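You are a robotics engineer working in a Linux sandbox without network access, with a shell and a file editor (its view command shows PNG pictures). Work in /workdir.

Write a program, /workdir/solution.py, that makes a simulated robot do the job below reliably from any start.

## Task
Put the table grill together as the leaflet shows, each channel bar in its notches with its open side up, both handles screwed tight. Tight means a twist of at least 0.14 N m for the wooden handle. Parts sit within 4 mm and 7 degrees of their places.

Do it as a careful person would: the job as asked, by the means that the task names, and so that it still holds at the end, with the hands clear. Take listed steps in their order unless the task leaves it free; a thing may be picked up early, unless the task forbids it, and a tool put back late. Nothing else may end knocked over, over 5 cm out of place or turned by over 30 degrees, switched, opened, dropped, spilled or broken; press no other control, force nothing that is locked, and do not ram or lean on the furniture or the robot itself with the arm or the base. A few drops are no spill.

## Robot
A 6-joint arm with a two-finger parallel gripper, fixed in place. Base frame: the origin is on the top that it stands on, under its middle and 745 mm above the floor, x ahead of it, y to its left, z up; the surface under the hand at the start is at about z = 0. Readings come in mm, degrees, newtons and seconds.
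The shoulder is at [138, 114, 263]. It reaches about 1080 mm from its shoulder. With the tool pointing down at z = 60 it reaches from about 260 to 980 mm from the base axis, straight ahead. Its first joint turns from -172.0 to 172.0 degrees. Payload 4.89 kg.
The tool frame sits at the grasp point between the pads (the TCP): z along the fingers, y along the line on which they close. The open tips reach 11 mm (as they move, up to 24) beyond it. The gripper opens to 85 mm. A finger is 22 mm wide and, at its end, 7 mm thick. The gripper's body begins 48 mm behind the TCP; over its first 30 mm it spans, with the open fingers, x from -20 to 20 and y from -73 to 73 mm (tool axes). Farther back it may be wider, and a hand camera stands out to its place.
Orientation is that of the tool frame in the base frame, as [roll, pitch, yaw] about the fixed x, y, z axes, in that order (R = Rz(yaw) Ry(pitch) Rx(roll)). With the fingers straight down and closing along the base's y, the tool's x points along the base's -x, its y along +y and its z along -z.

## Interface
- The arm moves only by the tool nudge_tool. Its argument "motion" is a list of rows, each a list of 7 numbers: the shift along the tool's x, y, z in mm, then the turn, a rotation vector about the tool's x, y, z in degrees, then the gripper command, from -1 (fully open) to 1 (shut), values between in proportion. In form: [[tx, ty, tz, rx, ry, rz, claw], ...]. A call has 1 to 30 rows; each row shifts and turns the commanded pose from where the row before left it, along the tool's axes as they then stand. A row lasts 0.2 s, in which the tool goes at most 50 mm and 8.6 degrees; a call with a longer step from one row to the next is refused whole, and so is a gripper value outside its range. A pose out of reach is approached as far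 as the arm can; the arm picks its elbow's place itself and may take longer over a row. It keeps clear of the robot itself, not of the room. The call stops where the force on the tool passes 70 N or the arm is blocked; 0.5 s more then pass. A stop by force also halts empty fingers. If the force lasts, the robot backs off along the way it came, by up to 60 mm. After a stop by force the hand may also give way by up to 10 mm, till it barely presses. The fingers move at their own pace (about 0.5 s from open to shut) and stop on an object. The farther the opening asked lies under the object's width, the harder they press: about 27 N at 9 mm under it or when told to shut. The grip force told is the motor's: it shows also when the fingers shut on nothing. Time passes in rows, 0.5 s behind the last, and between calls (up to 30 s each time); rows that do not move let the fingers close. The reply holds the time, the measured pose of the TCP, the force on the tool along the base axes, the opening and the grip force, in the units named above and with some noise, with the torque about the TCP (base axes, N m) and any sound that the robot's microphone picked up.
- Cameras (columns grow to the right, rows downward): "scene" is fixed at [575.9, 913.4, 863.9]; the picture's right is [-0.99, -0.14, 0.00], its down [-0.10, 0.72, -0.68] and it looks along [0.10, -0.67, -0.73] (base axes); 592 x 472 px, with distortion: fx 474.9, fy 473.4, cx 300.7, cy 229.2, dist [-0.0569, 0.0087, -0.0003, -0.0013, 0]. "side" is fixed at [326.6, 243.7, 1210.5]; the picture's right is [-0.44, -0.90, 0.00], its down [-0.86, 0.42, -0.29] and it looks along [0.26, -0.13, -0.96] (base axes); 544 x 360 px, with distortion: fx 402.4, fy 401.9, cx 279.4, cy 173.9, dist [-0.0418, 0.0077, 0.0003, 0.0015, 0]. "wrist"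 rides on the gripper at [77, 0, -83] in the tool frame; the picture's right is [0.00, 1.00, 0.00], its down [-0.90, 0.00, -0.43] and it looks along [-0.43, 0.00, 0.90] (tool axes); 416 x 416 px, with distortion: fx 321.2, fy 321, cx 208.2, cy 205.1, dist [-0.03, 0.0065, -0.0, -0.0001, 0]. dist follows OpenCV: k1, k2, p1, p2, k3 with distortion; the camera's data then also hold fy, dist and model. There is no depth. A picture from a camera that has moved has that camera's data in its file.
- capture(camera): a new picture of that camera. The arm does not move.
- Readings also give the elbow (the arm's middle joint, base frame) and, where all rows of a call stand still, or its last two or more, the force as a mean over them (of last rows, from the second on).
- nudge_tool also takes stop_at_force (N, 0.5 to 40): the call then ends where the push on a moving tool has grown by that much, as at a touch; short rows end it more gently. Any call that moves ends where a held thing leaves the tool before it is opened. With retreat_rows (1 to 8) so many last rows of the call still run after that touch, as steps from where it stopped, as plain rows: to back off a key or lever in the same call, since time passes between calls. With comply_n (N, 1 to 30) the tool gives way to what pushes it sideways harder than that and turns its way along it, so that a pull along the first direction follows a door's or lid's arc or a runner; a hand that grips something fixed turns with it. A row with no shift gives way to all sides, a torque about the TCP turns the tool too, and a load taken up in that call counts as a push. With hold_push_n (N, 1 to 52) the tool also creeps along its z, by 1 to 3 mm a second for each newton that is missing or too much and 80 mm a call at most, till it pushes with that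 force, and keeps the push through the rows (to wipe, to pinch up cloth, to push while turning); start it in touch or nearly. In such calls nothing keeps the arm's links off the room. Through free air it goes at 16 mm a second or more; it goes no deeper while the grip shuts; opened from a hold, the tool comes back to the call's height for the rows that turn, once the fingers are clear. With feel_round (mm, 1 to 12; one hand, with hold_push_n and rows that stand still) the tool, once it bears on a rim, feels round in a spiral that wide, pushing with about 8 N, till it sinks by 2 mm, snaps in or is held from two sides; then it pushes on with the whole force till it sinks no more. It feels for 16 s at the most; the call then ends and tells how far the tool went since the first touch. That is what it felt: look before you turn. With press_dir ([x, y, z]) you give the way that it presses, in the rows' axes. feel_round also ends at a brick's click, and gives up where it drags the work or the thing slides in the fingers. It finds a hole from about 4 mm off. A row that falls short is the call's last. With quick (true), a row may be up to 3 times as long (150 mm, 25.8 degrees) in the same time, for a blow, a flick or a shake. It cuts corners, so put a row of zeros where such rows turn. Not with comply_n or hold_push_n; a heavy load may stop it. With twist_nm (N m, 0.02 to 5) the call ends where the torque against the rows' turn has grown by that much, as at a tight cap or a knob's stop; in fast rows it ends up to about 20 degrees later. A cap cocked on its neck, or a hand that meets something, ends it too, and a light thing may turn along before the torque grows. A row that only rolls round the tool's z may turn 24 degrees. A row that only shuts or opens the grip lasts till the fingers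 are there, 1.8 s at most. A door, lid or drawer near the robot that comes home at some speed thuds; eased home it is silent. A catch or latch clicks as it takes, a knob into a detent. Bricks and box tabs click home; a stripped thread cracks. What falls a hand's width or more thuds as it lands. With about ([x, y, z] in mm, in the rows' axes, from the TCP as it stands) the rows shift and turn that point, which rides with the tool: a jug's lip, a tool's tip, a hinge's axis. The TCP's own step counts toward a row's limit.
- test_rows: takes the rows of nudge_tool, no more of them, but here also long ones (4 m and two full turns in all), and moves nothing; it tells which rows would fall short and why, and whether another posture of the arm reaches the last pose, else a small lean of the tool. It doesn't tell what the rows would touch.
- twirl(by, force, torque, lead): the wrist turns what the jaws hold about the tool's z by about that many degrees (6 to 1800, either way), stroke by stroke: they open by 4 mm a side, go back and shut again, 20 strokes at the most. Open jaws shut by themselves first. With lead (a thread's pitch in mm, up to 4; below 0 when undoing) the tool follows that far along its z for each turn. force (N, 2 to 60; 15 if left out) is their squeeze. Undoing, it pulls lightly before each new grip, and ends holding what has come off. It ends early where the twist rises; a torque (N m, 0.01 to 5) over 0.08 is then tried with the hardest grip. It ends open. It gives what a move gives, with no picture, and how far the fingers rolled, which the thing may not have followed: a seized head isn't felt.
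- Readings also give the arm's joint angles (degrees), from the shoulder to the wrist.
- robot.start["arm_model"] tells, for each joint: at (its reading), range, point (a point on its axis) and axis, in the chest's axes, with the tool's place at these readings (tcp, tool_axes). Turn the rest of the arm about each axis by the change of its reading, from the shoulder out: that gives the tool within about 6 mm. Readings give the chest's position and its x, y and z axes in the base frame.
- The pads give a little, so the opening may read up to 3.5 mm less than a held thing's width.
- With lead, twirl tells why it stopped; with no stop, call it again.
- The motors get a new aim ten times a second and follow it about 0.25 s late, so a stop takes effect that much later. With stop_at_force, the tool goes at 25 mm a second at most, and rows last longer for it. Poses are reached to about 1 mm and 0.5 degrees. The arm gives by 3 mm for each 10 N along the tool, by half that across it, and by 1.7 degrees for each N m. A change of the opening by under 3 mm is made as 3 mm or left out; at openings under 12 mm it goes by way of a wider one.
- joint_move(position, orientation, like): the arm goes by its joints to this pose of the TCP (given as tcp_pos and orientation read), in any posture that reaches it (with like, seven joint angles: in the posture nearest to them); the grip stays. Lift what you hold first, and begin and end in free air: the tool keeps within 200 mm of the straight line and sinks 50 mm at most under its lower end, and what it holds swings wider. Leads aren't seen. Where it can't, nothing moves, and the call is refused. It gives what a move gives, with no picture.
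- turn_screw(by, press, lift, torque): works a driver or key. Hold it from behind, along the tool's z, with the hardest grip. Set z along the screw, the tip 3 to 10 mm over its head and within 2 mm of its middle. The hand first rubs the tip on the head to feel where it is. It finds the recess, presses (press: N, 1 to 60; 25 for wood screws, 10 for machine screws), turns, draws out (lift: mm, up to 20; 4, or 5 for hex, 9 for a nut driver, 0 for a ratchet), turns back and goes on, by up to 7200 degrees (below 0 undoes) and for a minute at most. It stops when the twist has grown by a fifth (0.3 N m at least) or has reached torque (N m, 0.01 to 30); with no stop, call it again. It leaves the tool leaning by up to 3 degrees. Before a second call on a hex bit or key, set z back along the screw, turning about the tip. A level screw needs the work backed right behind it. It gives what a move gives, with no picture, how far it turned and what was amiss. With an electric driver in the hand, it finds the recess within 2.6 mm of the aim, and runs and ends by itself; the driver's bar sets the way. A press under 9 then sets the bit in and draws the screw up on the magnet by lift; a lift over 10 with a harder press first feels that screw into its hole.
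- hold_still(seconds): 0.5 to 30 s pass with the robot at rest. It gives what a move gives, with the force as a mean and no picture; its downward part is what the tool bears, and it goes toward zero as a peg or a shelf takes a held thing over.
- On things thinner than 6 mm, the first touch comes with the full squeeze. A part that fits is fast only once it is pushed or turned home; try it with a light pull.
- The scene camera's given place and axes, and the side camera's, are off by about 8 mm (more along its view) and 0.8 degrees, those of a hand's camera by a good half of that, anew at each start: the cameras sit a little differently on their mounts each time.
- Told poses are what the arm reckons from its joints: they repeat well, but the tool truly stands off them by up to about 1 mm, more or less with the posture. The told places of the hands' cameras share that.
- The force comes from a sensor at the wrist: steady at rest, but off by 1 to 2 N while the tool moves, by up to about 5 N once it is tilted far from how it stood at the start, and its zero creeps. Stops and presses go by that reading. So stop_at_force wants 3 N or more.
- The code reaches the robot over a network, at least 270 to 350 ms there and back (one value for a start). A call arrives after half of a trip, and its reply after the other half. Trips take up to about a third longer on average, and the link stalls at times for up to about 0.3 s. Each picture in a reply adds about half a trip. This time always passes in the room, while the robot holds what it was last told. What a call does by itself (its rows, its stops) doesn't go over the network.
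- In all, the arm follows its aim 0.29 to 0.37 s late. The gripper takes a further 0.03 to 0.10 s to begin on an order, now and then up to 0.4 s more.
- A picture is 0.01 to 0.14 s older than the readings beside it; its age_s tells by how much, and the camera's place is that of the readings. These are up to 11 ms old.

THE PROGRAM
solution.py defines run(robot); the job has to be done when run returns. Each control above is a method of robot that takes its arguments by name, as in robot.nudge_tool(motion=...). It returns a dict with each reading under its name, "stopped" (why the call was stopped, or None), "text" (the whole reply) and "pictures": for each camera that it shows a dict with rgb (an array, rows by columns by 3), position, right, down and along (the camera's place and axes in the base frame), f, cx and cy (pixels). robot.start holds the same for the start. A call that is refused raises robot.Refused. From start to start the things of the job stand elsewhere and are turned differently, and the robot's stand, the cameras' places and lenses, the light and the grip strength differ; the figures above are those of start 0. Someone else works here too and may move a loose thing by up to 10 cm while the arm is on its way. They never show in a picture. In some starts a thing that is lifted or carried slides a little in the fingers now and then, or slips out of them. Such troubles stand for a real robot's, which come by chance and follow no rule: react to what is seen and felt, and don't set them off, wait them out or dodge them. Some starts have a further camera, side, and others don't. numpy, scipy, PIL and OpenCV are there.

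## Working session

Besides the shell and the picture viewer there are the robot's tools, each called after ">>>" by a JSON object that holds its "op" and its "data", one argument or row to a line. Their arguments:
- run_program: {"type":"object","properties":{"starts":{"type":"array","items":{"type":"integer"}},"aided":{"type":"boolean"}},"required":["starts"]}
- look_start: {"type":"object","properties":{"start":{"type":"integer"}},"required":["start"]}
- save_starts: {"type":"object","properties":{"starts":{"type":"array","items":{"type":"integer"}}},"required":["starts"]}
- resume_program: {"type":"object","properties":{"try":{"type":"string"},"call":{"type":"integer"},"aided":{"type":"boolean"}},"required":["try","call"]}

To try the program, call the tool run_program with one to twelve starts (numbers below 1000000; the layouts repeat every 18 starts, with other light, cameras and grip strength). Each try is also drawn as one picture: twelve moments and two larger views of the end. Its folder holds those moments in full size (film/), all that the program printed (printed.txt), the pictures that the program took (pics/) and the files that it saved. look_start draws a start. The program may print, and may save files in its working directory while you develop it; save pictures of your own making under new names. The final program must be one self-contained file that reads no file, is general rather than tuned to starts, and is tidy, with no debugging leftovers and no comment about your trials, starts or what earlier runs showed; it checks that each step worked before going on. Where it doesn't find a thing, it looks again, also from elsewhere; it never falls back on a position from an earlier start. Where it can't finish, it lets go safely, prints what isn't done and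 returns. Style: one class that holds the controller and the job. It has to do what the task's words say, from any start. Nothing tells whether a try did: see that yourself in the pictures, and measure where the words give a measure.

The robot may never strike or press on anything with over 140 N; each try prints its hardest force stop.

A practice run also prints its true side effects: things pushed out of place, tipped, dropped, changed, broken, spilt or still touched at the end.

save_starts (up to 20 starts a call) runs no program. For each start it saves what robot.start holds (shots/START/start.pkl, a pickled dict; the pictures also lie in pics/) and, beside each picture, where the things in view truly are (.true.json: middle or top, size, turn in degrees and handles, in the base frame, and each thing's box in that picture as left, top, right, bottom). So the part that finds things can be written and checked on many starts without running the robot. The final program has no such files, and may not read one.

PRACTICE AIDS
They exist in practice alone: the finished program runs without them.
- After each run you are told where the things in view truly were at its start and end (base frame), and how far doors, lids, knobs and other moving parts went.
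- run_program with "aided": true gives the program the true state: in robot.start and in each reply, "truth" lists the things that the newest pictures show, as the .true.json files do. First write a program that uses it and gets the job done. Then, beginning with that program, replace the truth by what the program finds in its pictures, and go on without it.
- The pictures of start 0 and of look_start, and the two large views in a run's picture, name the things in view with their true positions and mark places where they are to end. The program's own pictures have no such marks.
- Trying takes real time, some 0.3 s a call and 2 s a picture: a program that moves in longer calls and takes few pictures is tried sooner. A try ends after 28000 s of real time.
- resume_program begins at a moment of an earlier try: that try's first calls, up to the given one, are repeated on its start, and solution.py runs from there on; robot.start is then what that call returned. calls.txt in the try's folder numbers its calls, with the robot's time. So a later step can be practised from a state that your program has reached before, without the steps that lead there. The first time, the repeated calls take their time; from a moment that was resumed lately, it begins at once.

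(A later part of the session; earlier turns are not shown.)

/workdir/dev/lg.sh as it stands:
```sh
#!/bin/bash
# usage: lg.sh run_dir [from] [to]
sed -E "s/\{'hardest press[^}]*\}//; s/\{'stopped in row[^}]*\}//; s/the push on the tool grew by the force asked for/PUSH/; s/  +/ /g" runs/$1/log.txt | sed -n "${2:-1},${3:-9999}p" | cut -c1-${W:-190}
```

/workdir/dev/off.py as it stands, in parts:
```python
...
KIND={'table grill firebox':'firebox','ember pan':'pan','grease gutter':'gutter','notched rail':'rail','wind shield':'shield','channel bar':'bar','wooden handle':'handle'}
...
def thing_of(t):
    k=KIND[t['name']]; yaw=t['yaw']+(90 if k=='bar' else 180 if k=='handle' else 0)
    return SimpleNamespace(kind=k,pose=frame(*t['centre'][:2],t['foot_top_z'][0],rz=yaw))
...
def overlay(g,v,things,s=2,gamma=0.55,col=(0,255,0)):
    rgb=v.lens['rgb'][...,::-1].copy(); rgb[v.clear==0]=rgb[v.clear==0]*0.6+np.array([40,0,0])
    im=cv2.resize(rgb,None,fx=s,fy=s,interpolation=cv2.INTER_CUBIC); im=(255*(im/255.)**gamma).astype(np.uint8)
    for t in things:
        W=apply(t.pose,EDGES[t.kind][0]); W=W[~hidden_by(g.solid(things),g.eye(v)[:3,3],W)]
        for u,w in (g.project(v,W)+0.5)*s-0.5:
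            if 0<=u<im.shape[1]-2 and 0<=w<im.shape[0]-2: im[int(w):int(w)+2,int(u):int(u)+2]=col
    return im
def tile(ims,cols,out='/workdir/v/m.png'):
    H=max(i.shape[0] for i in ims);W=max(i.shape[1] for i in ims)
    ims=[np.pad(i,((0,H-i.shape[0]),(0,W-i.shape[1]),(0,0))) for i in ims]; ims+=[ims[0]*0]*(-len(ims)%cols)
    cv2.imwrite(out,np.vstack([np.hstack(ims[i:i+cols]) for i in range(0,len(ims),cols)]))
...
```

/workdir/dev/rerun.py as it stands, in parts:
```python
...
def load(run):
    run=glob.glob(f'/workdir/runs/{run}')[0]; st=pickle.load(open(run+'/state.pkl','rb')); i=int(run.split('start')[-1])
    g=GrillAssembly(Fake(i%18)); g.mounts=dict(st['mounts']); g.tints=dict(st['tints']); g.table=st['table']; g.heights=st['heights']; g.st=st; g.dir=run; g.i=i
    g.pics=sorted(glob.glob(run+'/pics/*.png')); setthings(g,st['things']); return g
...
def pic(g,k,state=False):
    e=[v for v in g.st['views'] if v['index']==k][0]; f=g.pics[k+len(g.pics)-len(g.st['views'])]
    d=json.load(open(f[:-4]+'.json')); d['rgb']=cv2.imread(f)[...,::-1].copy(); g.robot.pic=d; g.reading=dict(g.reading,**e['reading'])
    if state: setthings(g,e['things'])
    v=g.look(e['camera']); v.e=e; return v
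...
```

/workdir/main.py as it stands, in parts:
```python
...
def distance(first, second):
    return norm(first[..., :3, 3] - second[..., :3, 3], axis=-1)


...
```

```bash
cd /workdir && dev/lg.sh 015_start4 400 529 | grep -v "nudge_tool {} " | cut -c1-230; ls runs/015_start4/film; cat dev/rerun.py
```

```text
[346 813s p57] ADVANCE rail
[346 813s p57] FIND rail[ 311.4 -318.6 8.7]
[349 817s p58] fit rack 1 q=0.53 moved [-3.3 -0.6 0. -0. -0. 0.6] no truth
[349 817s p58] fit rail 1 q=0.60 moved [ 1.6 -0.2 0.1 0.2 0. 0.3] ERR [ 1. 1.3 -0.2] -0.0 tilt 0
[353 817s p58] plan rail 2 cost 0.1 x -4 z 40 tilt 10 mis [-3. -0. -0.5] open 16 q [-74. 21. 134. 146. 86. 18.] [-51. 27. 113. 146. 82. 129.] 0.1s
[353 817s p58] PICK rail[ 312.1 -319.9 8.8]
[357 827s p59] fit rack 1 q=0.63 moved [-0.4 0.6 0.2 -0. -0. 0.2] no truth
[357 827s p59] fit rail 1 q=0.67 moved [ 0.1 -1. 0. -1.5 -0. -0.2] ERR [0.8 1.4 0.1] -0.0 tilt 0
[359 832s p59] nudge_tool {'stop_at_force': 6} [310.0, -323.9, 49.0] F [1.7, 0.4, 1.5] [-0.1, 0.21, 0.05] gap 15.8 
[359 832s p59] felt False [-0.6 0.4 0.1] [-0.1 -0. -0.3]
[360 834s p59] shut 4.0 28.7 [0.9, 0.4, 1.6]
[361 836s p59] INSERT
[365 844s p60] fit firebox 1 q=0.66 moved [ 0. -0.3 0.1 0. 0. -0.1] ERR [-0.1 -0.2 -1.3] -0.1 tilt 0
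[365 844s p60] fit rail 1 q=0.55 moved [-0.1 0.8 0.3 -0.2 0.1 -0. ] ERR [0.3 0.4 0.9] -0.1 tilt 0
[367 849s p60] nudge_tool {'stop_at_force': 5} [545.4, -339.5, 127.4] F [-0.5, 0.5, -0.9] [-0.09, -0.04, 0.0] gap 4.0 
[367 849s p60] felt False [-0.1 -0.1 -0.2] [ 0.2 -0.2 0.1]
[368 852s p60] nudge_tool {'stop_at_force': 5} stopped in row 12: the force on the tool changed by as much as was asked; the commanded po [545.5, -339.4, 115.9] F [0.0, -0.3, -0.8] [0.01, 0.
[368 852s p60] felt True [ 0. -0. 10.3] [0. 0.1 0.3]
[370 856s p60] IS_SEATED rail[ 549.2 -338.9 76.2]
[374 861s p61] fit firebox 1 q=0.57 moved [-0.1 0.1 0.6 0.1 -0. -0.1] ERR [-0.2 -0.2 -0.7] -0.1 tilt 0
[374 861s p61] fit rail 1 q=0.41 moved [-0.4 -3.7 -1.3 -6.3 -0.2 0.1] ERR [-0.3 -1.8 0.3] -0.3 tilt 0
[374 861s p61] -> is_seated False
[374 861s p61] -> advance False
[374 861s p61] ADVANCE rail
[374 861s p61] FIND rail[ 548.7 -342.6 75.6]
[377 864s p62] fit firebox 1 q=0.56 moved [-0.3 0.7 -0.1 0.1 -0. 0. ] ERR [-0.5 0.4 -0.8] -0.1 tilt 0
[377 864s p62] fit rail 1 q=0.55 moved [ 2.5 -0.9 -0.1 5.4 0. 0.1] ERR [ 2.5 -4.8 0.5] -0.1 tilt 0
[379 864s p62] plan rail 2 cost 0.0 x 0 z 38 tilt 0 mis [0. 0. 0.] open 16 q [-48. 29. 106. 136. 90. 132.] [-48. 29. 106. 135. 90. -48.] 0.0s
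[379 864s p62] PICK rail[ 551.5 -344. 75.6]
[382 869s p63] fit firebox 1 q=0.60 moved [-0.3 -0.9 0. 0. -0. -0.1] ERR [-0.8 -0.5 -0.8] -0.3 tilt 0
[382 869s p63] fit rail 1 q=0.38 moved [-1.1 1.8 0.1 0.3 0. -0.8] ERR [ 1.6 -2.2 0.7] -1.1 tilt 0
[384 874s p63] nudge_tool {'stop_at_force': 6} [551.0, -341.7, 114.7] F [0.3, -0.3, 1.1] [0.02, 0.02, 0.02] gap 15.5 
[384 874s p63] felt False [ 0.4 -0.6 0.7] [ 0.1 -0. -0.1]
[385 876s p63] shut 4.0 28.2 [-0.6, 5.1, 0.7]
[386 878s p63] INSERT
[390 888s p64] fit firebox 1 q=0.65 moved [ 0.7 1.2 -0.1 -0.1 -0. 0.1] ERR [-0.1 0.8 -0.9] -0.1 tilt 0
[390 888s p64] fit rail 1 q=0.45 moved [-1. 0.3 -0. 0. -0.5 0.5] ERR [ 1.1 0.2 -0. ] 0.3 tilt 0
[392 893s p64] nudge_tool {'stop_at_force': 5} [547.1, -339.2, 128.0] F [-0.3, -0.5, -0.7] [-0.03, -0.05, 0.08] gap 4.0 
[392 893s p64] felt False [-0.3 -0.2 0.6] [ 0. -0.2 -0.2]
[393 897s p64] nudge_tool {'stop_at_force': 5} stopped in row 13: the force on the tool changed by as much as was asked; the commanded po [547.0, -339.1, 114.3] F [0.4, 0.2, -1.4] [-0.13, 0.
[393 897s p64] felt True [-0.4 -0.1 8.9] [ 0. -0.2 -0.1]
[395 901s p64] IS_SEATED rail[ 548.8 -339.9 75.3]
[399 906s p65] fit firebox 1 q=0.58 moved [ 0.2 0.2 0.2 0. -0. -0.1] ERR [ 0.1 0.9 -0.7] -0.2 tilt 0
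[399 906s p65] fit rail 1 q=0.39 moved [ 3.4 3. 0. 5.2 0.1 -0.1] ERR [3.9 2.6 0.2] -0.2 tilt 0
[399 906s p65] -> is_seated False
[399 906s p65] -> advance False
[399 906s p65] ADVANCE rail
[399 906s p65] FIND rail[ 545.1 -343.1 75.5]
[402 909s p66] fit firebox 1 q=0.56 moved [ 0.2 -0.2 0.1 0.1 -0. 0.1] ERR [ 0.3 0.7 -0.6] -0.1 tilt 0
[402 909s p66] fit rail 1 q=0.47 moved [-2.8 0.5 -0.1 1.6 0. -0. ] ERR [1.1 2.5 0.2] -0.1 tilt 0
[404 909s p66] plan rail 2 cost 0.0 x 0 z 38 tilt 0 mis [0. 0. 0.] open 16 q [-46. 28. 110. 143. 95. -46.] [-48. 29. 106. 135. 90. -48.] 0.0s
[404 909s p66] PICK rail[ 547.9 -343.5 75.6]
[407 915s p67] fit firebox 1 q=0.61 moved [ 0.1 -0. -0.1 -0. -0. 0.1] ERR [ 0.4 0.8 -0.7] 0.1 tilt 0
[407 915s p67] fit rail 1 q=0.49 moved [-0.6 -0.8 -0.2 -1.6 -0.1 -0.3] ERR [ 0.5 2.2 -0.1] -0.3 tilt 0
[409 920s p67] nudge_tool {'stop_at_force': 6} [548.4, -339.2, 113.7] F [-0.4, -0.2, 0.5] [0.02, -0.07, 0.03] gap 15.5 
[409 920s p67] felt False [-0.1 0.1 0.4] [ 0.1 -0.1 -0.1]
[410 922s p67] shut 4.0 27.6 [-0.7, 2.7, 1.8]
[411 924s p67] INSERT
[415 929s p68] fit firebox 1 q=0.28 moved [ 0.3 -3.1 -0. 0. -0. 1.3] ERR [-11.4 -5.1 -0.7] 4.4 tilt 0
[415 929s p68] !! insert RuntimeError('the firebox is not where it was')
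[415 929s p68] !! advance RuntimeError('the firebox is not where it was')
[415 929s p68] RECOVER
[416 932s p68] PUT_DOWN
[417 936s p68] !! put_down RuntimeError('the arm did not arrive: out of reach')
[417 936s p68] !! recover RuntimeError('the arm did not arrive: out of reach')
[417 936s p68] RECOVER
[418 938s p68] PUT_DOWN
[419 940s p68] !! put_down RuntimeError('the arm did not arrive: stopped in row 6: the force on the tool passed its limit at 71 N (the readings are from after the stop); the commanded pose i
[419 940s p68] !! recover RuntimeError('the arm did not arrive: stopped in row 6: the force on the tool passed its limit at 71 N (the readings are from after the stop); the commanded pose is
[419 940s p68] RECOVER
[420 942s p68] PUT_DOWN
[422 946s p68] !! put_down RuntimeError('the arm did not arrive: stopped in row 5: the force on the tool passed its limit at 99 N (the readings are from after the stop); the commanded pose i
[422 946s p68] !! recover RuntimeError('the arm did not arrive: stopped in row 5: the force on the tool passed its limit at 99 N (the readings are from after the stop); the commanded pose is
[422 946s p68] RECOVER
[423 948s p68] PUT_DOWN
[425 952s p68] !! put_down RuntimeError('it slipped out of the fingers')
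[425 952s p68] !! recover RuntimeError('it slipped out of the fingers')
[425 952s p68] RECOVER
[427 957s p68] !! recover RuntimeError('the arm did not arrive: out of reach')
[427 957s p68] END cpu 36
00_0s.png
01_19s.png
02_61s.png
03_92s.png
04_124s.png
05_159s.png
06_286s.png
07_357s.png
08_498s.png
09_617s.png
10_801s.png
11_957s.png
from off import *
def load(run):
    run=glob.glob(f'/workdir/runs/{run}')[0]; st=pickle.load(open(run+'/state.pkl','rb')); i=int(run.split('start')[-1])
    g=GrillAssembly(Fake(i%18)); g.mounts=dict(st['mounts']); g.tints=dict(st['tints']); g.table=st['table']; g.heights=st['heights']; g.st=st; g.dir=run; g.i=i
    g.pics=sorted(glob.glob(run+'/pics/*.png')); setthings(g,st['things']); return g
def setthings(g,ths):
    g.things=[SimpleNamespace(kind=t['kind'],pose=t['pose'],seat=t['seat'],base=t['base'],held=t.get('held')) for t in ths]
    for t in g.things: t.base=next((o for o in g.things if o.kind==t.base),None)
    g.firebox=next((t for t in g.things if t.kind=='firebox'),None)
def pic(g,k,state=False):
    e=[v for v in g.st['views'] if v['index']==k][0]; f=g.pics[k+len(g.pics)-len(g.st['views'])]
    d=json.load(open(f[:-4]+'.json')); d['rgb']=cv2.imread(f)[...,::-1].copy(); g.robot.pic=d; g.reading=dict(g.reading,**e['reading'])
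    if state: setthings(g,e['things'])
    v=g.look(e['camera']); v.e=e; return v
def ortho(g,views,step=3):
    R=abs(g.table[:2,:2]).sum(1).max()+40; P=g.grid(g.table[:3,3],R,step); tot=w=0
    for v in views:
        px=g.project(v,P); r=g.eye(v)[:3,3]-P; k=(g.sample(v.clear,px,cv2.INTER_NEAREST)*(r[...,2]/norm(r,axis=-1))**10)[...,None]
        tot=tot+k*g.sample(v.lens['rgb'],px); w=w+k
    return (255*(tot/(w+1e-12)/255)**0.7)[...,::-1].astype(np.uint8).copy(),P
def roompic(g,views,step=3):
    im,P=ortho(g,views,step); H=g.heights[g.cells(P)]
    col=cv2.applyColorMap(np.clip(H*255/280,0,255).astype(np.uint8),cv2.COLORMAP_JET); m=(H>0)&(H<1000); im[m]=im[m]*0.55+col[m]*0.45; im[H>1000]=im[H>1000]*0.5+np.array([60,0,60])
    for t in g.things:
        c=apply(t.pose,np.array([[-1,-1,0],[1,-1,0],[1,1,0],[-1,1,0]])*EXTENTS[t.kind]); cv2.polylines(im,[np.rint((c[:,:2]-P[0,0,:2])/step).astype(np.int32)],True,(0,255,0))
    return im[::-1]
def sweep_views(g):
    n=next(v['index'] for v in g.st['views'] if v['things']); return [pic(g,k) for k in range(1,n)]
```

View /workdir/runs/015_start4/film/07_357s.png

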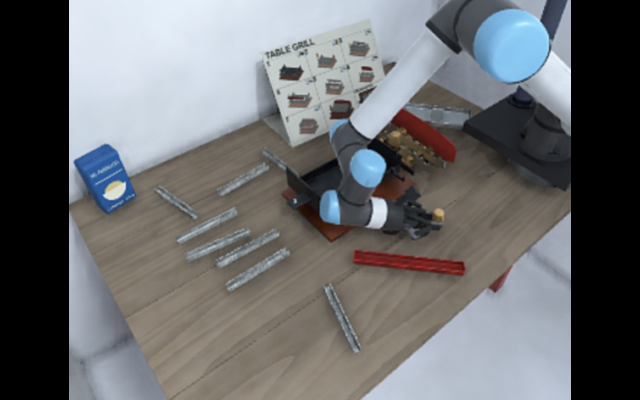

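View /workdir/runs/015_start4/film/11_957s.png

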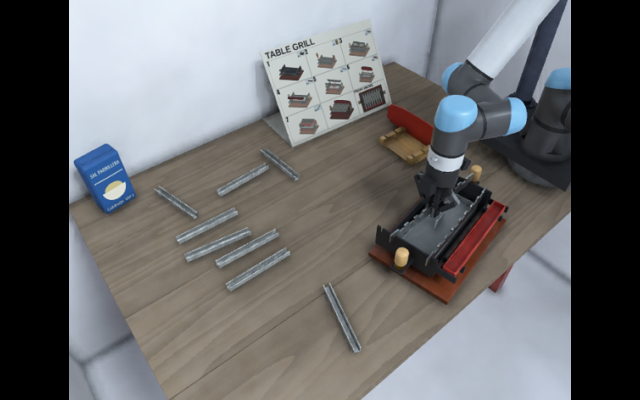

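```bash
cd /workdir && dev/lg.sh 015_start4 486 529 | grep "nudge_tool" | cut -c1-60,120-330; W=400 dev/lg.sh 015_start4 486 500 | grep nudge | cut -c1-200; cat dev/off.py; ls runs/015_start4/pics | tail -5
```

```text
[408 918s p67] nudge_tool {} [548.8, -339.6, 138.9] F [-0.4,
[409 920s p67] nudge_tool {'stop_at_force': 6} [548.4, -339.
[410 922s p67] nudge_tool {} [548.6, -337.4, 113.3] F [-0.7,
[411 924s p67] nudge_tool {} [551.5, -337.9, 156.3] F [11.0,
[412 926s p67] nudge_tool {} [551.6, -339.1, 189.2] F [9.7, 
[413 928s p67] nudge_tool {} [546.7, -341.3, 194.7] F [4.3, 
[414 929s p67] nudge_tool {} [544.0, -340.0, 161.6] F [-13.8
[416 932s p68] nudge_tool {} [549.1, -339.7, 196.1] F [10.2,
[417 936s p68] nudge_tool {} [494.7, -45.1, 157.7] F [6.4, -
[418 938s p68] nudge_tool {} [494.9, -40.3, 192.9] F [11.3, 
[419 940s p68] nudge_tool {} stopped in row 6: the force on  [499.0, -40.5, 103.9] F [0.5, 0.3, -0.4] [-0.09, 0.03, 0.01] gap 4.0 
[420 942s p68] nudge_tool {} [499.4, -40.5, 145.4] F [0.6, 0
[421 944s p68] nudge_tool {} [501.1, -40.5, 86.1] F [0.2, 0.
[422 946s p68] nudge_tool {} stopped in row 5: the force on  [500.5, -41.0, 69.8] F [-2.2, 3.0, 5.2] [-0.12, 0.12, 0.13] gap 4.0 
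[423 948s p68] nudge_tool {} [500.7, -41.0, 109.4] F [0.2, 0
[424 950s p68] nudge_tool {} [500.3, -40.2, 79.3] F [1.9, -0
[425 952s p68] nudge_tool {} [500.7, -40.4, 69.4] F [-2.7, 6
[426 955s p68] nudge_tool {} [500.4, -40.6, 69.8] F [0.4, -1
[427 957s p68] nudge_tool {} [497.6, -39.8, 100.3] F [-0.1, 
[408 918s p67] nudge_tool {} [548.8, -339.6, 138.9] F [-0.4, 0.6, 0.2] [-0.09, -0.06, 0.03] gap 15.5 
[409 920s p67] nudge_tool {'stop_at_force': 6} [548.4, -339.2, 113.7] F [-0.4, -0.2, 0.5] [0.02, -0.07, 0.03] gap 15.5 
[410 922s p67] nudge_tool {} [548.6, -337.4, 113.3] F [-0.7, 2.7, 1.8] [0.45, -0.14, 0.03] gap 4.0 
[411 924s p67] nudge_tool {} [551.5, -337.9, 156.3] F [11.0, -0.6, -7.8] [0.38, -0.09, -0.03] gap 4.0 
[412 926s p67] nudge_tool {} [551.6, -339.1, 189.2] F [9.7, -4.5, -11.6] [0.18, -0.22, -0.43] gap 4.3 
[413 928s p67] nudge_tool {} [546.7, -341.3, 194.7] F [4.3, -3.8, -3.5] [-0.5, -0.15, -0.58] gap 5.0 
[414 929s p67] nudge_tool {} [544.0, -340.0, 161.6] F [-13.8, -4.0, 6.5] [-0.32, 0.21, -0.6] gap 5.3 
[416 932s p68] nudge_tool {} [549.1, -339.7, 196.1] F [10.2, -5.9, -9.4] [-0.29, 0.09, -0.63] gap 5.3 
import sys,json,pickle,glob,time; sys.path.insert(0,'/workdir')
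from main import *
CAM=np.eye(4); CAM[:3,:3]=Rotation.from_matrix(np.array([[0,1,0],[-0.902,0,-0.432],[-0.432,0,0.902]]).T).as_matrix(); CAM[:3,3]=77,0,-83
KIND={'table grill firebox':'firebox','ember pan':'pan','grease gutter':'gutter','notched rail':'rail','wind shield':'shield','channel bar':'bar','wooden handle':'handle'}
class Fake:
    def __init__(s,i=1): s.start=pickle.load(open(f'/workdir/shots/{i}/start.pkl','rb')); s.pic=None
    def capture(s,camera): return {'pictures':{camera:s.pic or s.start['pictures'][camera]}}
def view(g,png,gap=85):
    d=json.load(open(png[:-4]+'.json')); d['rgb']=cv2.imread(png)[...,::-1].copy(); g.robot.pic=d
    cam=png[:-4].split('_')[-1]
    if cam=='wrist':
        T=frame(*d['position']); T[:3,:3]=Rotation.from_matrix(np.array([d['right'],d['down'],d['along']]).T).as_matrix(); T=T@inv(CAM)
        g.reading=dict(g.reading,tcp_pos=T[:3,3],orientation=Rotation.from_matrix(T[:3,:3]).as_euler('xyz',degrees=True),finger_gap=gap)
    return g.look(cam)
def thing_of(t):
    k=KIND[t['name']]; yaw=t['yaw']+(90 if k=='bar' else 180 if k=='handle' else 0)
    return SimpleNamespace(kind=k,pose=frame(*t['centre'][:2],t['foot_top_z'][0],rz=yaw))
def truth(i):
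    th={}
    for f in glob.glob(f'/workdir/shots/{i%18}/pics/*.true.json'):
        for t in json.load(open(f))['things']: th[(t['name'],tuple(t['centre']))]=t
    out=[thing_of(t) for t in th.values()]
    sh=[t for t in out if t.kind=='shield'][0]; r=min([t for t in out if t.kind=='rail'],key=lambda t:norm(t.pose[:2,3]-sh.pose[:2,3]))
    T=raised(r.pose,-9)
    if steps(T,sh.pose)[1]<0: T=T@frame(rz=180)
    return out+[SimpleNamespace(kind='rack',pose=T)]
def err(kind,T,P):
    c=[steps(T,P)]+([steps(T,P@frame(rz=180))] if kind in SYMMETRIC else [])
    return min(c,key=lambda s:abs(s[5]))
def overlay(g,v,things,s=2,gamma=0.55,col=(0,255,0)):
    rgb=v.lens['rgb'][...,::-1].copy(); rgb[v.clear==0]=rgb[v.clear==0]*0.6+np.array([40,0,0])
    im=cv2.resize(rgb,None,fx=s,fy=s,interpolation=cv2.INTER_CUBIC); im=(255*(im/255.)**gamma).astype(np.uint8)
    for t in things:
        W=apply(t.pose,EDGES[t.kind][0]); W=W[~hidden_by(g.solid(things),g.eye(v)[:3,3],W)]
        for u,w in (g.project(v,W)+0.5)*s-0.5:
            if 0<=u<im.shape[1]-2 and 0<=w<im.shape[0]-2: im[int(w):int(w)+2,int(u):int(u)+2]=col
    return im
def tile(ims,cols,out='/workdir/v/m.png'):
    H=max(i.shape[0] for i in ims);W=max(i.shape[1] for i in ims)
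    ims=[np.pad(i,((0,H-i.shape[0]),(0,W-i.shape[1]),(0,0))) for i in ims]; ims+=[ims[0]*0]*(-len(ims)%cols)
    cv2.imwrite(out,np.vstack([np.hstack(ims[i:i+cols]) for i in range(0,len(ims),cols)]))
np.set_printoptions(suppress=True,linewidth=200,precision=2)
446_wrist.png
451_wrist.json
451_wrist.png
459_wrist.json
459_wrist.png
```

```bash
cd /workdir && grep -n "ADVANCE" runs/015_start3/log.txt | cut -c1-60 | tr '\n' ' '; echo; n=$(grep -n "ADVANCE gutter" runs/015_start3/log.txt | head -1 | cut -d: -f1); W=420 dev/lg.sh 015_start3 $n $((n+115)) | grep -v "nudge_tool {} \|FIND\|-> adv" | sed -E 's/stopped in row ([0-9]+): the force on the tool changed[^[]*/ROW \1 /' | cut -c1-170
```

```text
46:[46 81s p15] ADVANCE upright 59:[68 142s p17] ADVANCE upright 78:[102 291s p21] ADVANCE upright 86:[113 311s p23] ADVANCE upright 99:[134 355s p25] ADVANCE upright 118:[163 498s p29] ADVANCE pan 141:[190 554s p33] ADVANCE pan 164:[216 605s p37] ADVANCE pan 187:[241 644s p41] ADVANCE pan 210:[266 684s p45] ADVANCE pan 233:[291 724s p49] ADVANCE pan 256:[316 763s p53] ADVANCE gutter 279:[341 808s p57] ADVANCE gutter 300:[365 850s p61] ADVANCE gutter 323:[390 889s p65] ADVANCE gutter 346:[415 929s p69] ADVANCE gutter 369:[440 969s p73] ADVANCE gutter 392:[465 1007s p77] ADVANCE gutter 415:[490 1047s p81] ADVANCE gutter 
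[316 763s p53] ADVANCE gutter
[319 768s p54] locate gutter [0.93] ERR [1.3 0.7 0. ] 0.0 tilt 0
[319 768s p54] fit gutter 1 q=0.63 moved [-1.2 1.9 -0.1 -0. -0. 0. ] ERR [ 0.1 2.5 -0.1] 0.0 tilt 0
[321 768s p54] plan gutter 2 cost 0.0 x -4 z 29 tilt 10 mis [-0. -0. -0.] open 48 q [-32. 19. 148. 158. 94. -23.] [-49. 19. 131. 158. 83. 133.] 0.0s
[321 768s p54] PICK gutter[361.5 -51.5 -0.1]
[324 774s p55] locate gutter [0.72] ERR [0.5 0.1 0. ] 0.0 tilt 0
[324 774s p55] fit gutter 1 q=0.56 moved [ 0. 0.5 0. 0. -0. -0.2] ERR [0.5 0.5 0. ] -0.2 tilt 0
[326 779s p55] nudge_tool {'stop_at_force': 6} [365.6, -50.4, 28.8] F [-0.2, -0.6, 1.3] [0.1, -0.07, 0.0] gap 47.9 
[326 779s p55] felt False [ 0.2 -0.3 -0. ] [-0.1 -0. 0.3]
[327 780s p55] shut 32.0 33.6 [0.4, -0.5, 0.5]
[328 783s p55] INSERT
[332 794s p56] fit firebox 1 q=0.53 moved [-0.9 -3.4 0. 0. -0. -0.1] ERR [-1. -2.9 -1.1] 0.2 tilt 0
[332 794s p56] fit gutter 1 q=0.59 moved [ 0. -0.3 0.4 0. -0.5 -0.1] ERR [ 0.6 -1.2 0.2] -0.1 tilt 0
[334 798s p56] nudge_tool {'stop_at_force': 5} [487.3, -236.0, 109.8] F [-0.8, -0.3, -0.5] [0.03, -0.13, 0.03] gap 32.0 
[334 798s p56] felt False [0.5 0.3 0.8] [-0. -0. -0.1]
[335 800s p56] nudge_tool {'stop_at_force': 5} ROW 5 [486.9, -237.3, 106.1] F [-1.0, -0.6, 0.5] [-0.02, -0.14, 0.05] gap 32.0 
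[335 800s p56] felt True [ 0.1 -1. 19.1] [ 0.1 0.6 -0.3]
[337 804s p56] IS_SEATED gutter[ 491.1 -238.1 77.8]
[341 808s p57] fit firebox 1 q=0.57 moved [ 0.3 3.9 -1.1 -0. 0. 0. ] ERR [-0.7 1.1 -2.2] 0.2 tilt 0
[341 808s p57] fit gutter 1 q=0.64 moved [-1.6 4.4 -5. -1. 0.3 0.3] ERR [-0.8 1.5 -1.3] -0.2 tilt 19
[341 808s p57] -> is_seated False
[341 808s p57] ADVANCE gutter
[344 812s p58] fit firebox 1 q=0.54 moved [-0. -0.2 -0.2 -0. 0. 0. ] ERR [-0.7 1. -2.4] 0.2 tilt 0
[344 812s p58] fit gutter 1 q=0.68 moved [0.3 0. 0.4 0.5 0. 0. ] ERR [-0.6 1.6 -1. ] -0.1 tilt 19
[346 812s p58] plan gutter 2 cost 0.0 x 0 z 27 tilt 0 mis [0. 0. 0.] open 48 q [-45. 20. 125. 146. 90. 137.] [-45. 21. 125. 146. 90. -43.] 0.0s
[346 812s p58] PICK gutter[ 489.5 -237.5 72. ]
[349 817s p59] fit firebox 1 q=0.55 moved [ 1.7 0.2 -0.2 -0. 0. -0.1] ERR [ 1. 1.2 -2.6] 0.2 tilt 0
[349 817s p59] fit gutter 1 q=0.50 moved [ 2.7 -2.8 1.7 0.7 -0. 0.3] ERR [ 0.5 -1.6 0.6] 0.1 tilt 19
[351 822s p59] nudge_tool {'stop_at_force': 6} [490.8, -240.0, 100.7] F [-0.5, -0.4, 0.9] [0.06, -0.08, 0.01] gap 48.3 
[351 822s p59] felt False [ 0.4 0.6 -0.1] [-0.1 -0.1 0. ]
[352 824s p59] shut 34.3 34.0 [-0.5, -0.9, 3.2]
[353 826s p59] INSERT
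[357 837s p60] fit firebox 1 q=0.60 moved [ 0.4 -7.1 -0.1 0. 0. -0.2] ERR [ 1.4 -5.9 -2.7] -0.0 tilt 0
[357 837s p60] fit gutter 1 q=0.58 moved [-0. -0.3 -2.7 0. 1.5 0.2] ERR [ 0.8 -0.7 -0.8] 0.1 tilt 14
[359 842s p60] nudge_tool {'stop_at_force': 5} ROW 7 [489.1, -235.3, 110.5] F [-0.3, -0.1, 0.8] [0.04, -0.11, 0.03] gap 32.0 
[359 842s p60] felt True [-0.1 -0.4 1.6] [-0.1 0. -0.1]
[361 846s p60] IS_SEATED gutter[ 488.7 -234.4 80.7]
[365 850s p61] fit firebox 1 q=0.59 moved [-0.2 6.7 1.2 -0. -0. 0.2] ERR [ 1.2 0.8 -1.5] 0.2 tilt 0
[365 850s p61] fit gutter 1 q=0.61 moved [-1.8 -4. -6.9 1.3 0.1 -0.3] ERR [-1.3 -1.9 2.2] 0.0 tilt 19
[365 850s p61] -> is_seated False
[365 850s p61] ADVANCE gutter
[368 854s p62] fit firebox 1 q=0.57 moved [-0.9 0. 0.2 -0.1 0. 0.1] ERR [ 0.2 0.9 -1.3] 0.3 tilt 0
[368 854s p62] fit gutter 1 q=0.67 moved [ 2.8 0.1 -0.5 -0. -0.2 -0.1] ERR [ 0.8 -1.7 2. ] 0.0 tilt 19
[370 854s p62] plan gutter 2 cost 0.0 x 0 z 27 tilt 0 mis [0. 0. 0.] open 48 q [-44. 20. 125. 146. 91. -42.] [-45. 21. 125. 146. 90. -43.] 0.0s
[370 854s p62] PICK gutter[ 488.3 -237.4 74.9]
[373 859s p63] fit firebox 1 q=0.61 moved [-0.9 -0.4 0. -0.1 0. -0.1] ERR [-0.6 0.6 -1.3] 0.2 tilt 0
[373 859s p63] fit gutter 1 q=0.57 moved [ 4.3 5.4 0.9 -1.7 -0.2 0.2] ERR [4.1 3.5 3.1] 0.2 tilt 19
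[375 864s p63] nudge_tool {'stop_at_force': 6} [485.0, -241.9, 103.2] F [-0.2, -0.2, 1.0] [0.01, -0.05, 0.03] gap 48.3 
[375 864s p63] felt False [ 0.1 0.7 -0.1] [-0.2 0.2 -0.3]
[376 866s p63] shut 32.6 33.6 [-0.1, -0.3, 1.0]
[377 868s p63] INSERT
[381 874s p64] fit firebox 1 q=0.69 moved [ 0.2 0.2 -0. -0. -0. -0.1] ERR [-0.4 0.8 -1.3] 0.2 tilt 0
[381 874s p64] fit gutter 1 q=0.61 moved [ 0. 0.4 0.9 -0. -0.2 -0. ] ERR [3.9 1.8 7. ] -0.0 tilt 9
[383 879s p64] nudge_tool {'stop_at_force': 5} [489.9, -240.4, 108.4] F [-0.7, -0.2, 1.5] [0.01, -0.09, 0.02] gap 32.6 
[383 879s p64] felt False [-0.1 -0.6 1.4] [-0.1 -0.3 -0.3]
[384 880s p64] nudge_tool {'stop_at_force': 5} ROW 3 [489.8, -240.2, 107.6] F [0.6, -0.1, -0.4] [0.0, 0.08, 0.0] gap 32.3 
[384 880s p64] felt True [-0.2 -0.4 22.6] [-0.2 -0.2 -0.3]
[386 884s p64] IS_SEATED gutter[ 489.9 -241.2 81.4]
[390 889s p65] fit firebox 1 q=0.59 moved [ 0.9 0. 0.1 -0.1 -0. -0. ] ERR [ 0.5 0.9 -1.2] 0.2 tilt 0
[390 889s p65] fit gutter 1 q=0.61 moved [-5.3 -1.4 -5.3 0.4 0.8 0.1] ERR [-0.3 -0. 3.3] 0.6 tilt 3
[390 889s p65] -> is_seated False
[390 889s p65] ADVANCE gutter
[393 892s p66] fit firebox 1 q=0.56 moved [-0.2 0. 0.3 -0.1 0. 0.1] ERR [ 0.3 1. -0.9] 0.3 tilt 0
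[393 892s p66] fit gutter 1 q=0.68 moved [ 0.8 0.4 -0.1 0. -0. -0.1] ERR [0.5 0.5 3.6] 0.6 tilt 3
[395 892s p66] plan gutter 2 cost 0.0 x 0 z 27 tilt 0 mis [0. 0. 0.] open 48 q [-45. 20. 124. 145. 89. -44.] [-45. 21. 125. 145. 90. -43.] 0.0s
[395 892s p66] PICK gutter[ 493.6 -240.5 76.6]
[398 898s p67] fit firebox 1 q=0.65 moved [-0.9 -0.5 -0.4 -0. -0. -0.1] ERR [-0.7 0.5 -1.3] 0.2 tilt 0
[398 898s p67] fit gutter 1 q=0.55 moved [ 1. 0. -0. 0.1 0.1 -0. ] ERR [0.4 0.1 3.1] 0.5 tilt 3
[400 903s p67] nudge_tool {'stop_at_force': 6} [493.3, -240.1, 103.5] F [0.1, -0.4, 0.7] [0.05, 0.01, 0.02] gap 48.3 
[400 903s p67] felt False [ 0.1 -0.1 0.2] [-0. 0.1 0.1]
[401 905s p67] shut 32.0 33.5 [-0.1, -0.1, 0.6]
[402 907s p67] INSERT
[406 913s p68] fit firebox 1 q=0.71 moved [-0.5 0.3 -0. -0. -0. -0.1] ERR [-1.2 0.9 -1.4] 0.1 tilt 0
[406 913s p68] fit gutter 1 q=0.61 moved [-0. 1. -0.7 -0. 0.2 0.2] ERR [0.9 0.4 1.9] 0.1 tilt 2
[408 918s p68] nudge_tool {'stop_at_force': 5} [491.1, -241.0, 109.2] F [-0.3, -0.1, -0.5] [0.01, -0.06, 0.0] gap 32.0 
[408 918s p68] felt False [-0. -0.8 0.1] [-0.2 0.3 0.1]
[409 920s p68] nudge_tool {'stop_at_force': 5} ROW 7 [491.0, -240.6, 103.5] F [0.5, -0.7, 1.1] [0.11, -0.1, 0.02] gap 32.0 
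[409 920s p68] felt True [-0.1 -0.4 16.4] [-0. -0.2 0.2]
[411 924s p68] IS_SEATED gutter[ 490.9 -241.4 75.4]
[415 929s p69] fit firebox 1 q=0.62 moved [ 1.5 -0. 0.7 -0. 0. 0.1] ERR [ 0.3 0.9 -0.6] 0.2 tilt 0
[415 929s p69] fit gutter 1 q=0.66 moved [-4. -0.8 -2.8 0.4 0.2 0. ] ERR [-1.3 -0.3 0.4] 0.0 tilt 3
[415 929s p69] -> is_seated False
[415 929s p69] ADVANCE gutter
[418 932s p70] fit firebox 1 q=0.58 moved [ 0.4 0. -0.1 -0.1 -0. 0. ] ERR [ 0.7 1. -0.7] 0.2 tilt 0
[418 932s p70] fit gutter 1 q=0.70 moved [ 0.3 0.2 0.2 -0.1 0. 0. ] ERR [-0.6 0. 0.6] 0.0 tilt 3
[420 932s p70] plan gutter 2 cost 0.0 x 0 z 27 tilt 0 mis [0. 0. 0.] open 48 q [-45. 20. 124. 145. 90. -43.] [-45. 21. 125. 145. 90. -43.] 0.0s
[420 932s p70] PICK gutter[ 492.7 -241. 73.6]
[423 938s p71] fit firebox 1 q=0.63 moved [-1.1 -0.4 -0.5 -0. -0. 0. ] ERR [-0.4 0.6 -1.3] 0.2 tilt 0
[423 938s p71] fit gutter 1 q=0.61 moved [-3.4 0.4 -0. -0.3 0.2 -0.2] ERR [-5.2 0. 0. ] -0.1 tilt 3
[425 943s p71] nudge_tool {'stop_at_force': 6} [497.0, -240.9, 100.5] F [-0.4, -0.6, 1.1] [0.08, -0.05, 0.02] gap 48.3 
[425 943s p71] felt False [0. 0.5 0.2] [-0.1 -0.1 -0. ]
[426 945s p71] shut 32.0 33.5 [-0.1, -0.2, 1.9]
[427 947s p71] INSERT
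[431 953s p72] fit firebox 1 q=0.62 moved [ 0.1 0.1 -0. 0. -0. -0. ] ERR [-0.3 0.7 -1.3] 0.2 tilt 0
[431 953s p72] fit gutter 1 q=0.59 moved [-0. -0.3 -1.6 0. 1.2 -0. ] ERR [-5. 0.5 -2. ] 0.4 tilt 2
[433 958s p72] nudge_tool {'stop_at_force': 5} [490.3, -240.8, 110.3] F [0.0, -0.5, -0.2] [0.07, -0.01, -0.01] gap 32.0 
[433 958s p72] felt False [-0.3 0. 0.1] [ 0. -0.1 0.3]
[434 960s p72] nudge_tool {'stop_at_force': 5} ROW 10 [490.6, -240.9, 99.9] F [0.2, -0.7, 0.9] [0.06, -0.18, 0.02] gap 32.0 
[434 960s p72] felt True [ 0. -0.1 11.7] [0.1 0.6 0.4]
[436 964s p72] IS_SEATED gutter[ 489.6 -240.9 70.9]
[440 969s p73] fit firebox 1 q=0.63 moved [ 0.5 0. 0.2 -0. 0. 0.1] ERR [ 0.2 0.8 -1.1] 0.3 tilt 0
[440 969s p73] fit gutter 1 q=0.64 moved [ 3.8 -0.7 3. 0. -1.6 0.1] ERR [-0.6 0.2 1.3] -0.0 tilt 3
[440 969s p73] -> is_seated False
[440 969s p73] ADVANCE gutter
[443 972s p74] fit firebox 1 q=0.59 moved [ 0.5 0.2 0.1 -0. 0. 0. ] ERR [ 0.7 1. -1. ] 0.3 tilt 0
```

```bash
cd /workdir && cat > dev/t7.py <<'E'
from rerun import *
def tpose(v,kind,near):
    tr=v.e['truth']; tr=tr['things'] if isinstance(tr,dict) else tr
    c=[thing_of(t) for t in tr if KIND.get(t['name'])==kind]
    return min(c,key=lambda t:distance(t.pose,near)).pose
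if __name__=='__main__':
    g=load('015_start3'); ims=[]
    for k in (56,60,71,57):
        v=pic(g,k,True); fb=g.firebox; fb.pose=tpose(v,'firebox',fb.pose)
        ims.append(overlay(g,v,[fb],s=2,gamma=0.45)[:700])
    tile(ims,2)
E
cd dev && python3 t7.py
```

```text
(no output)
```

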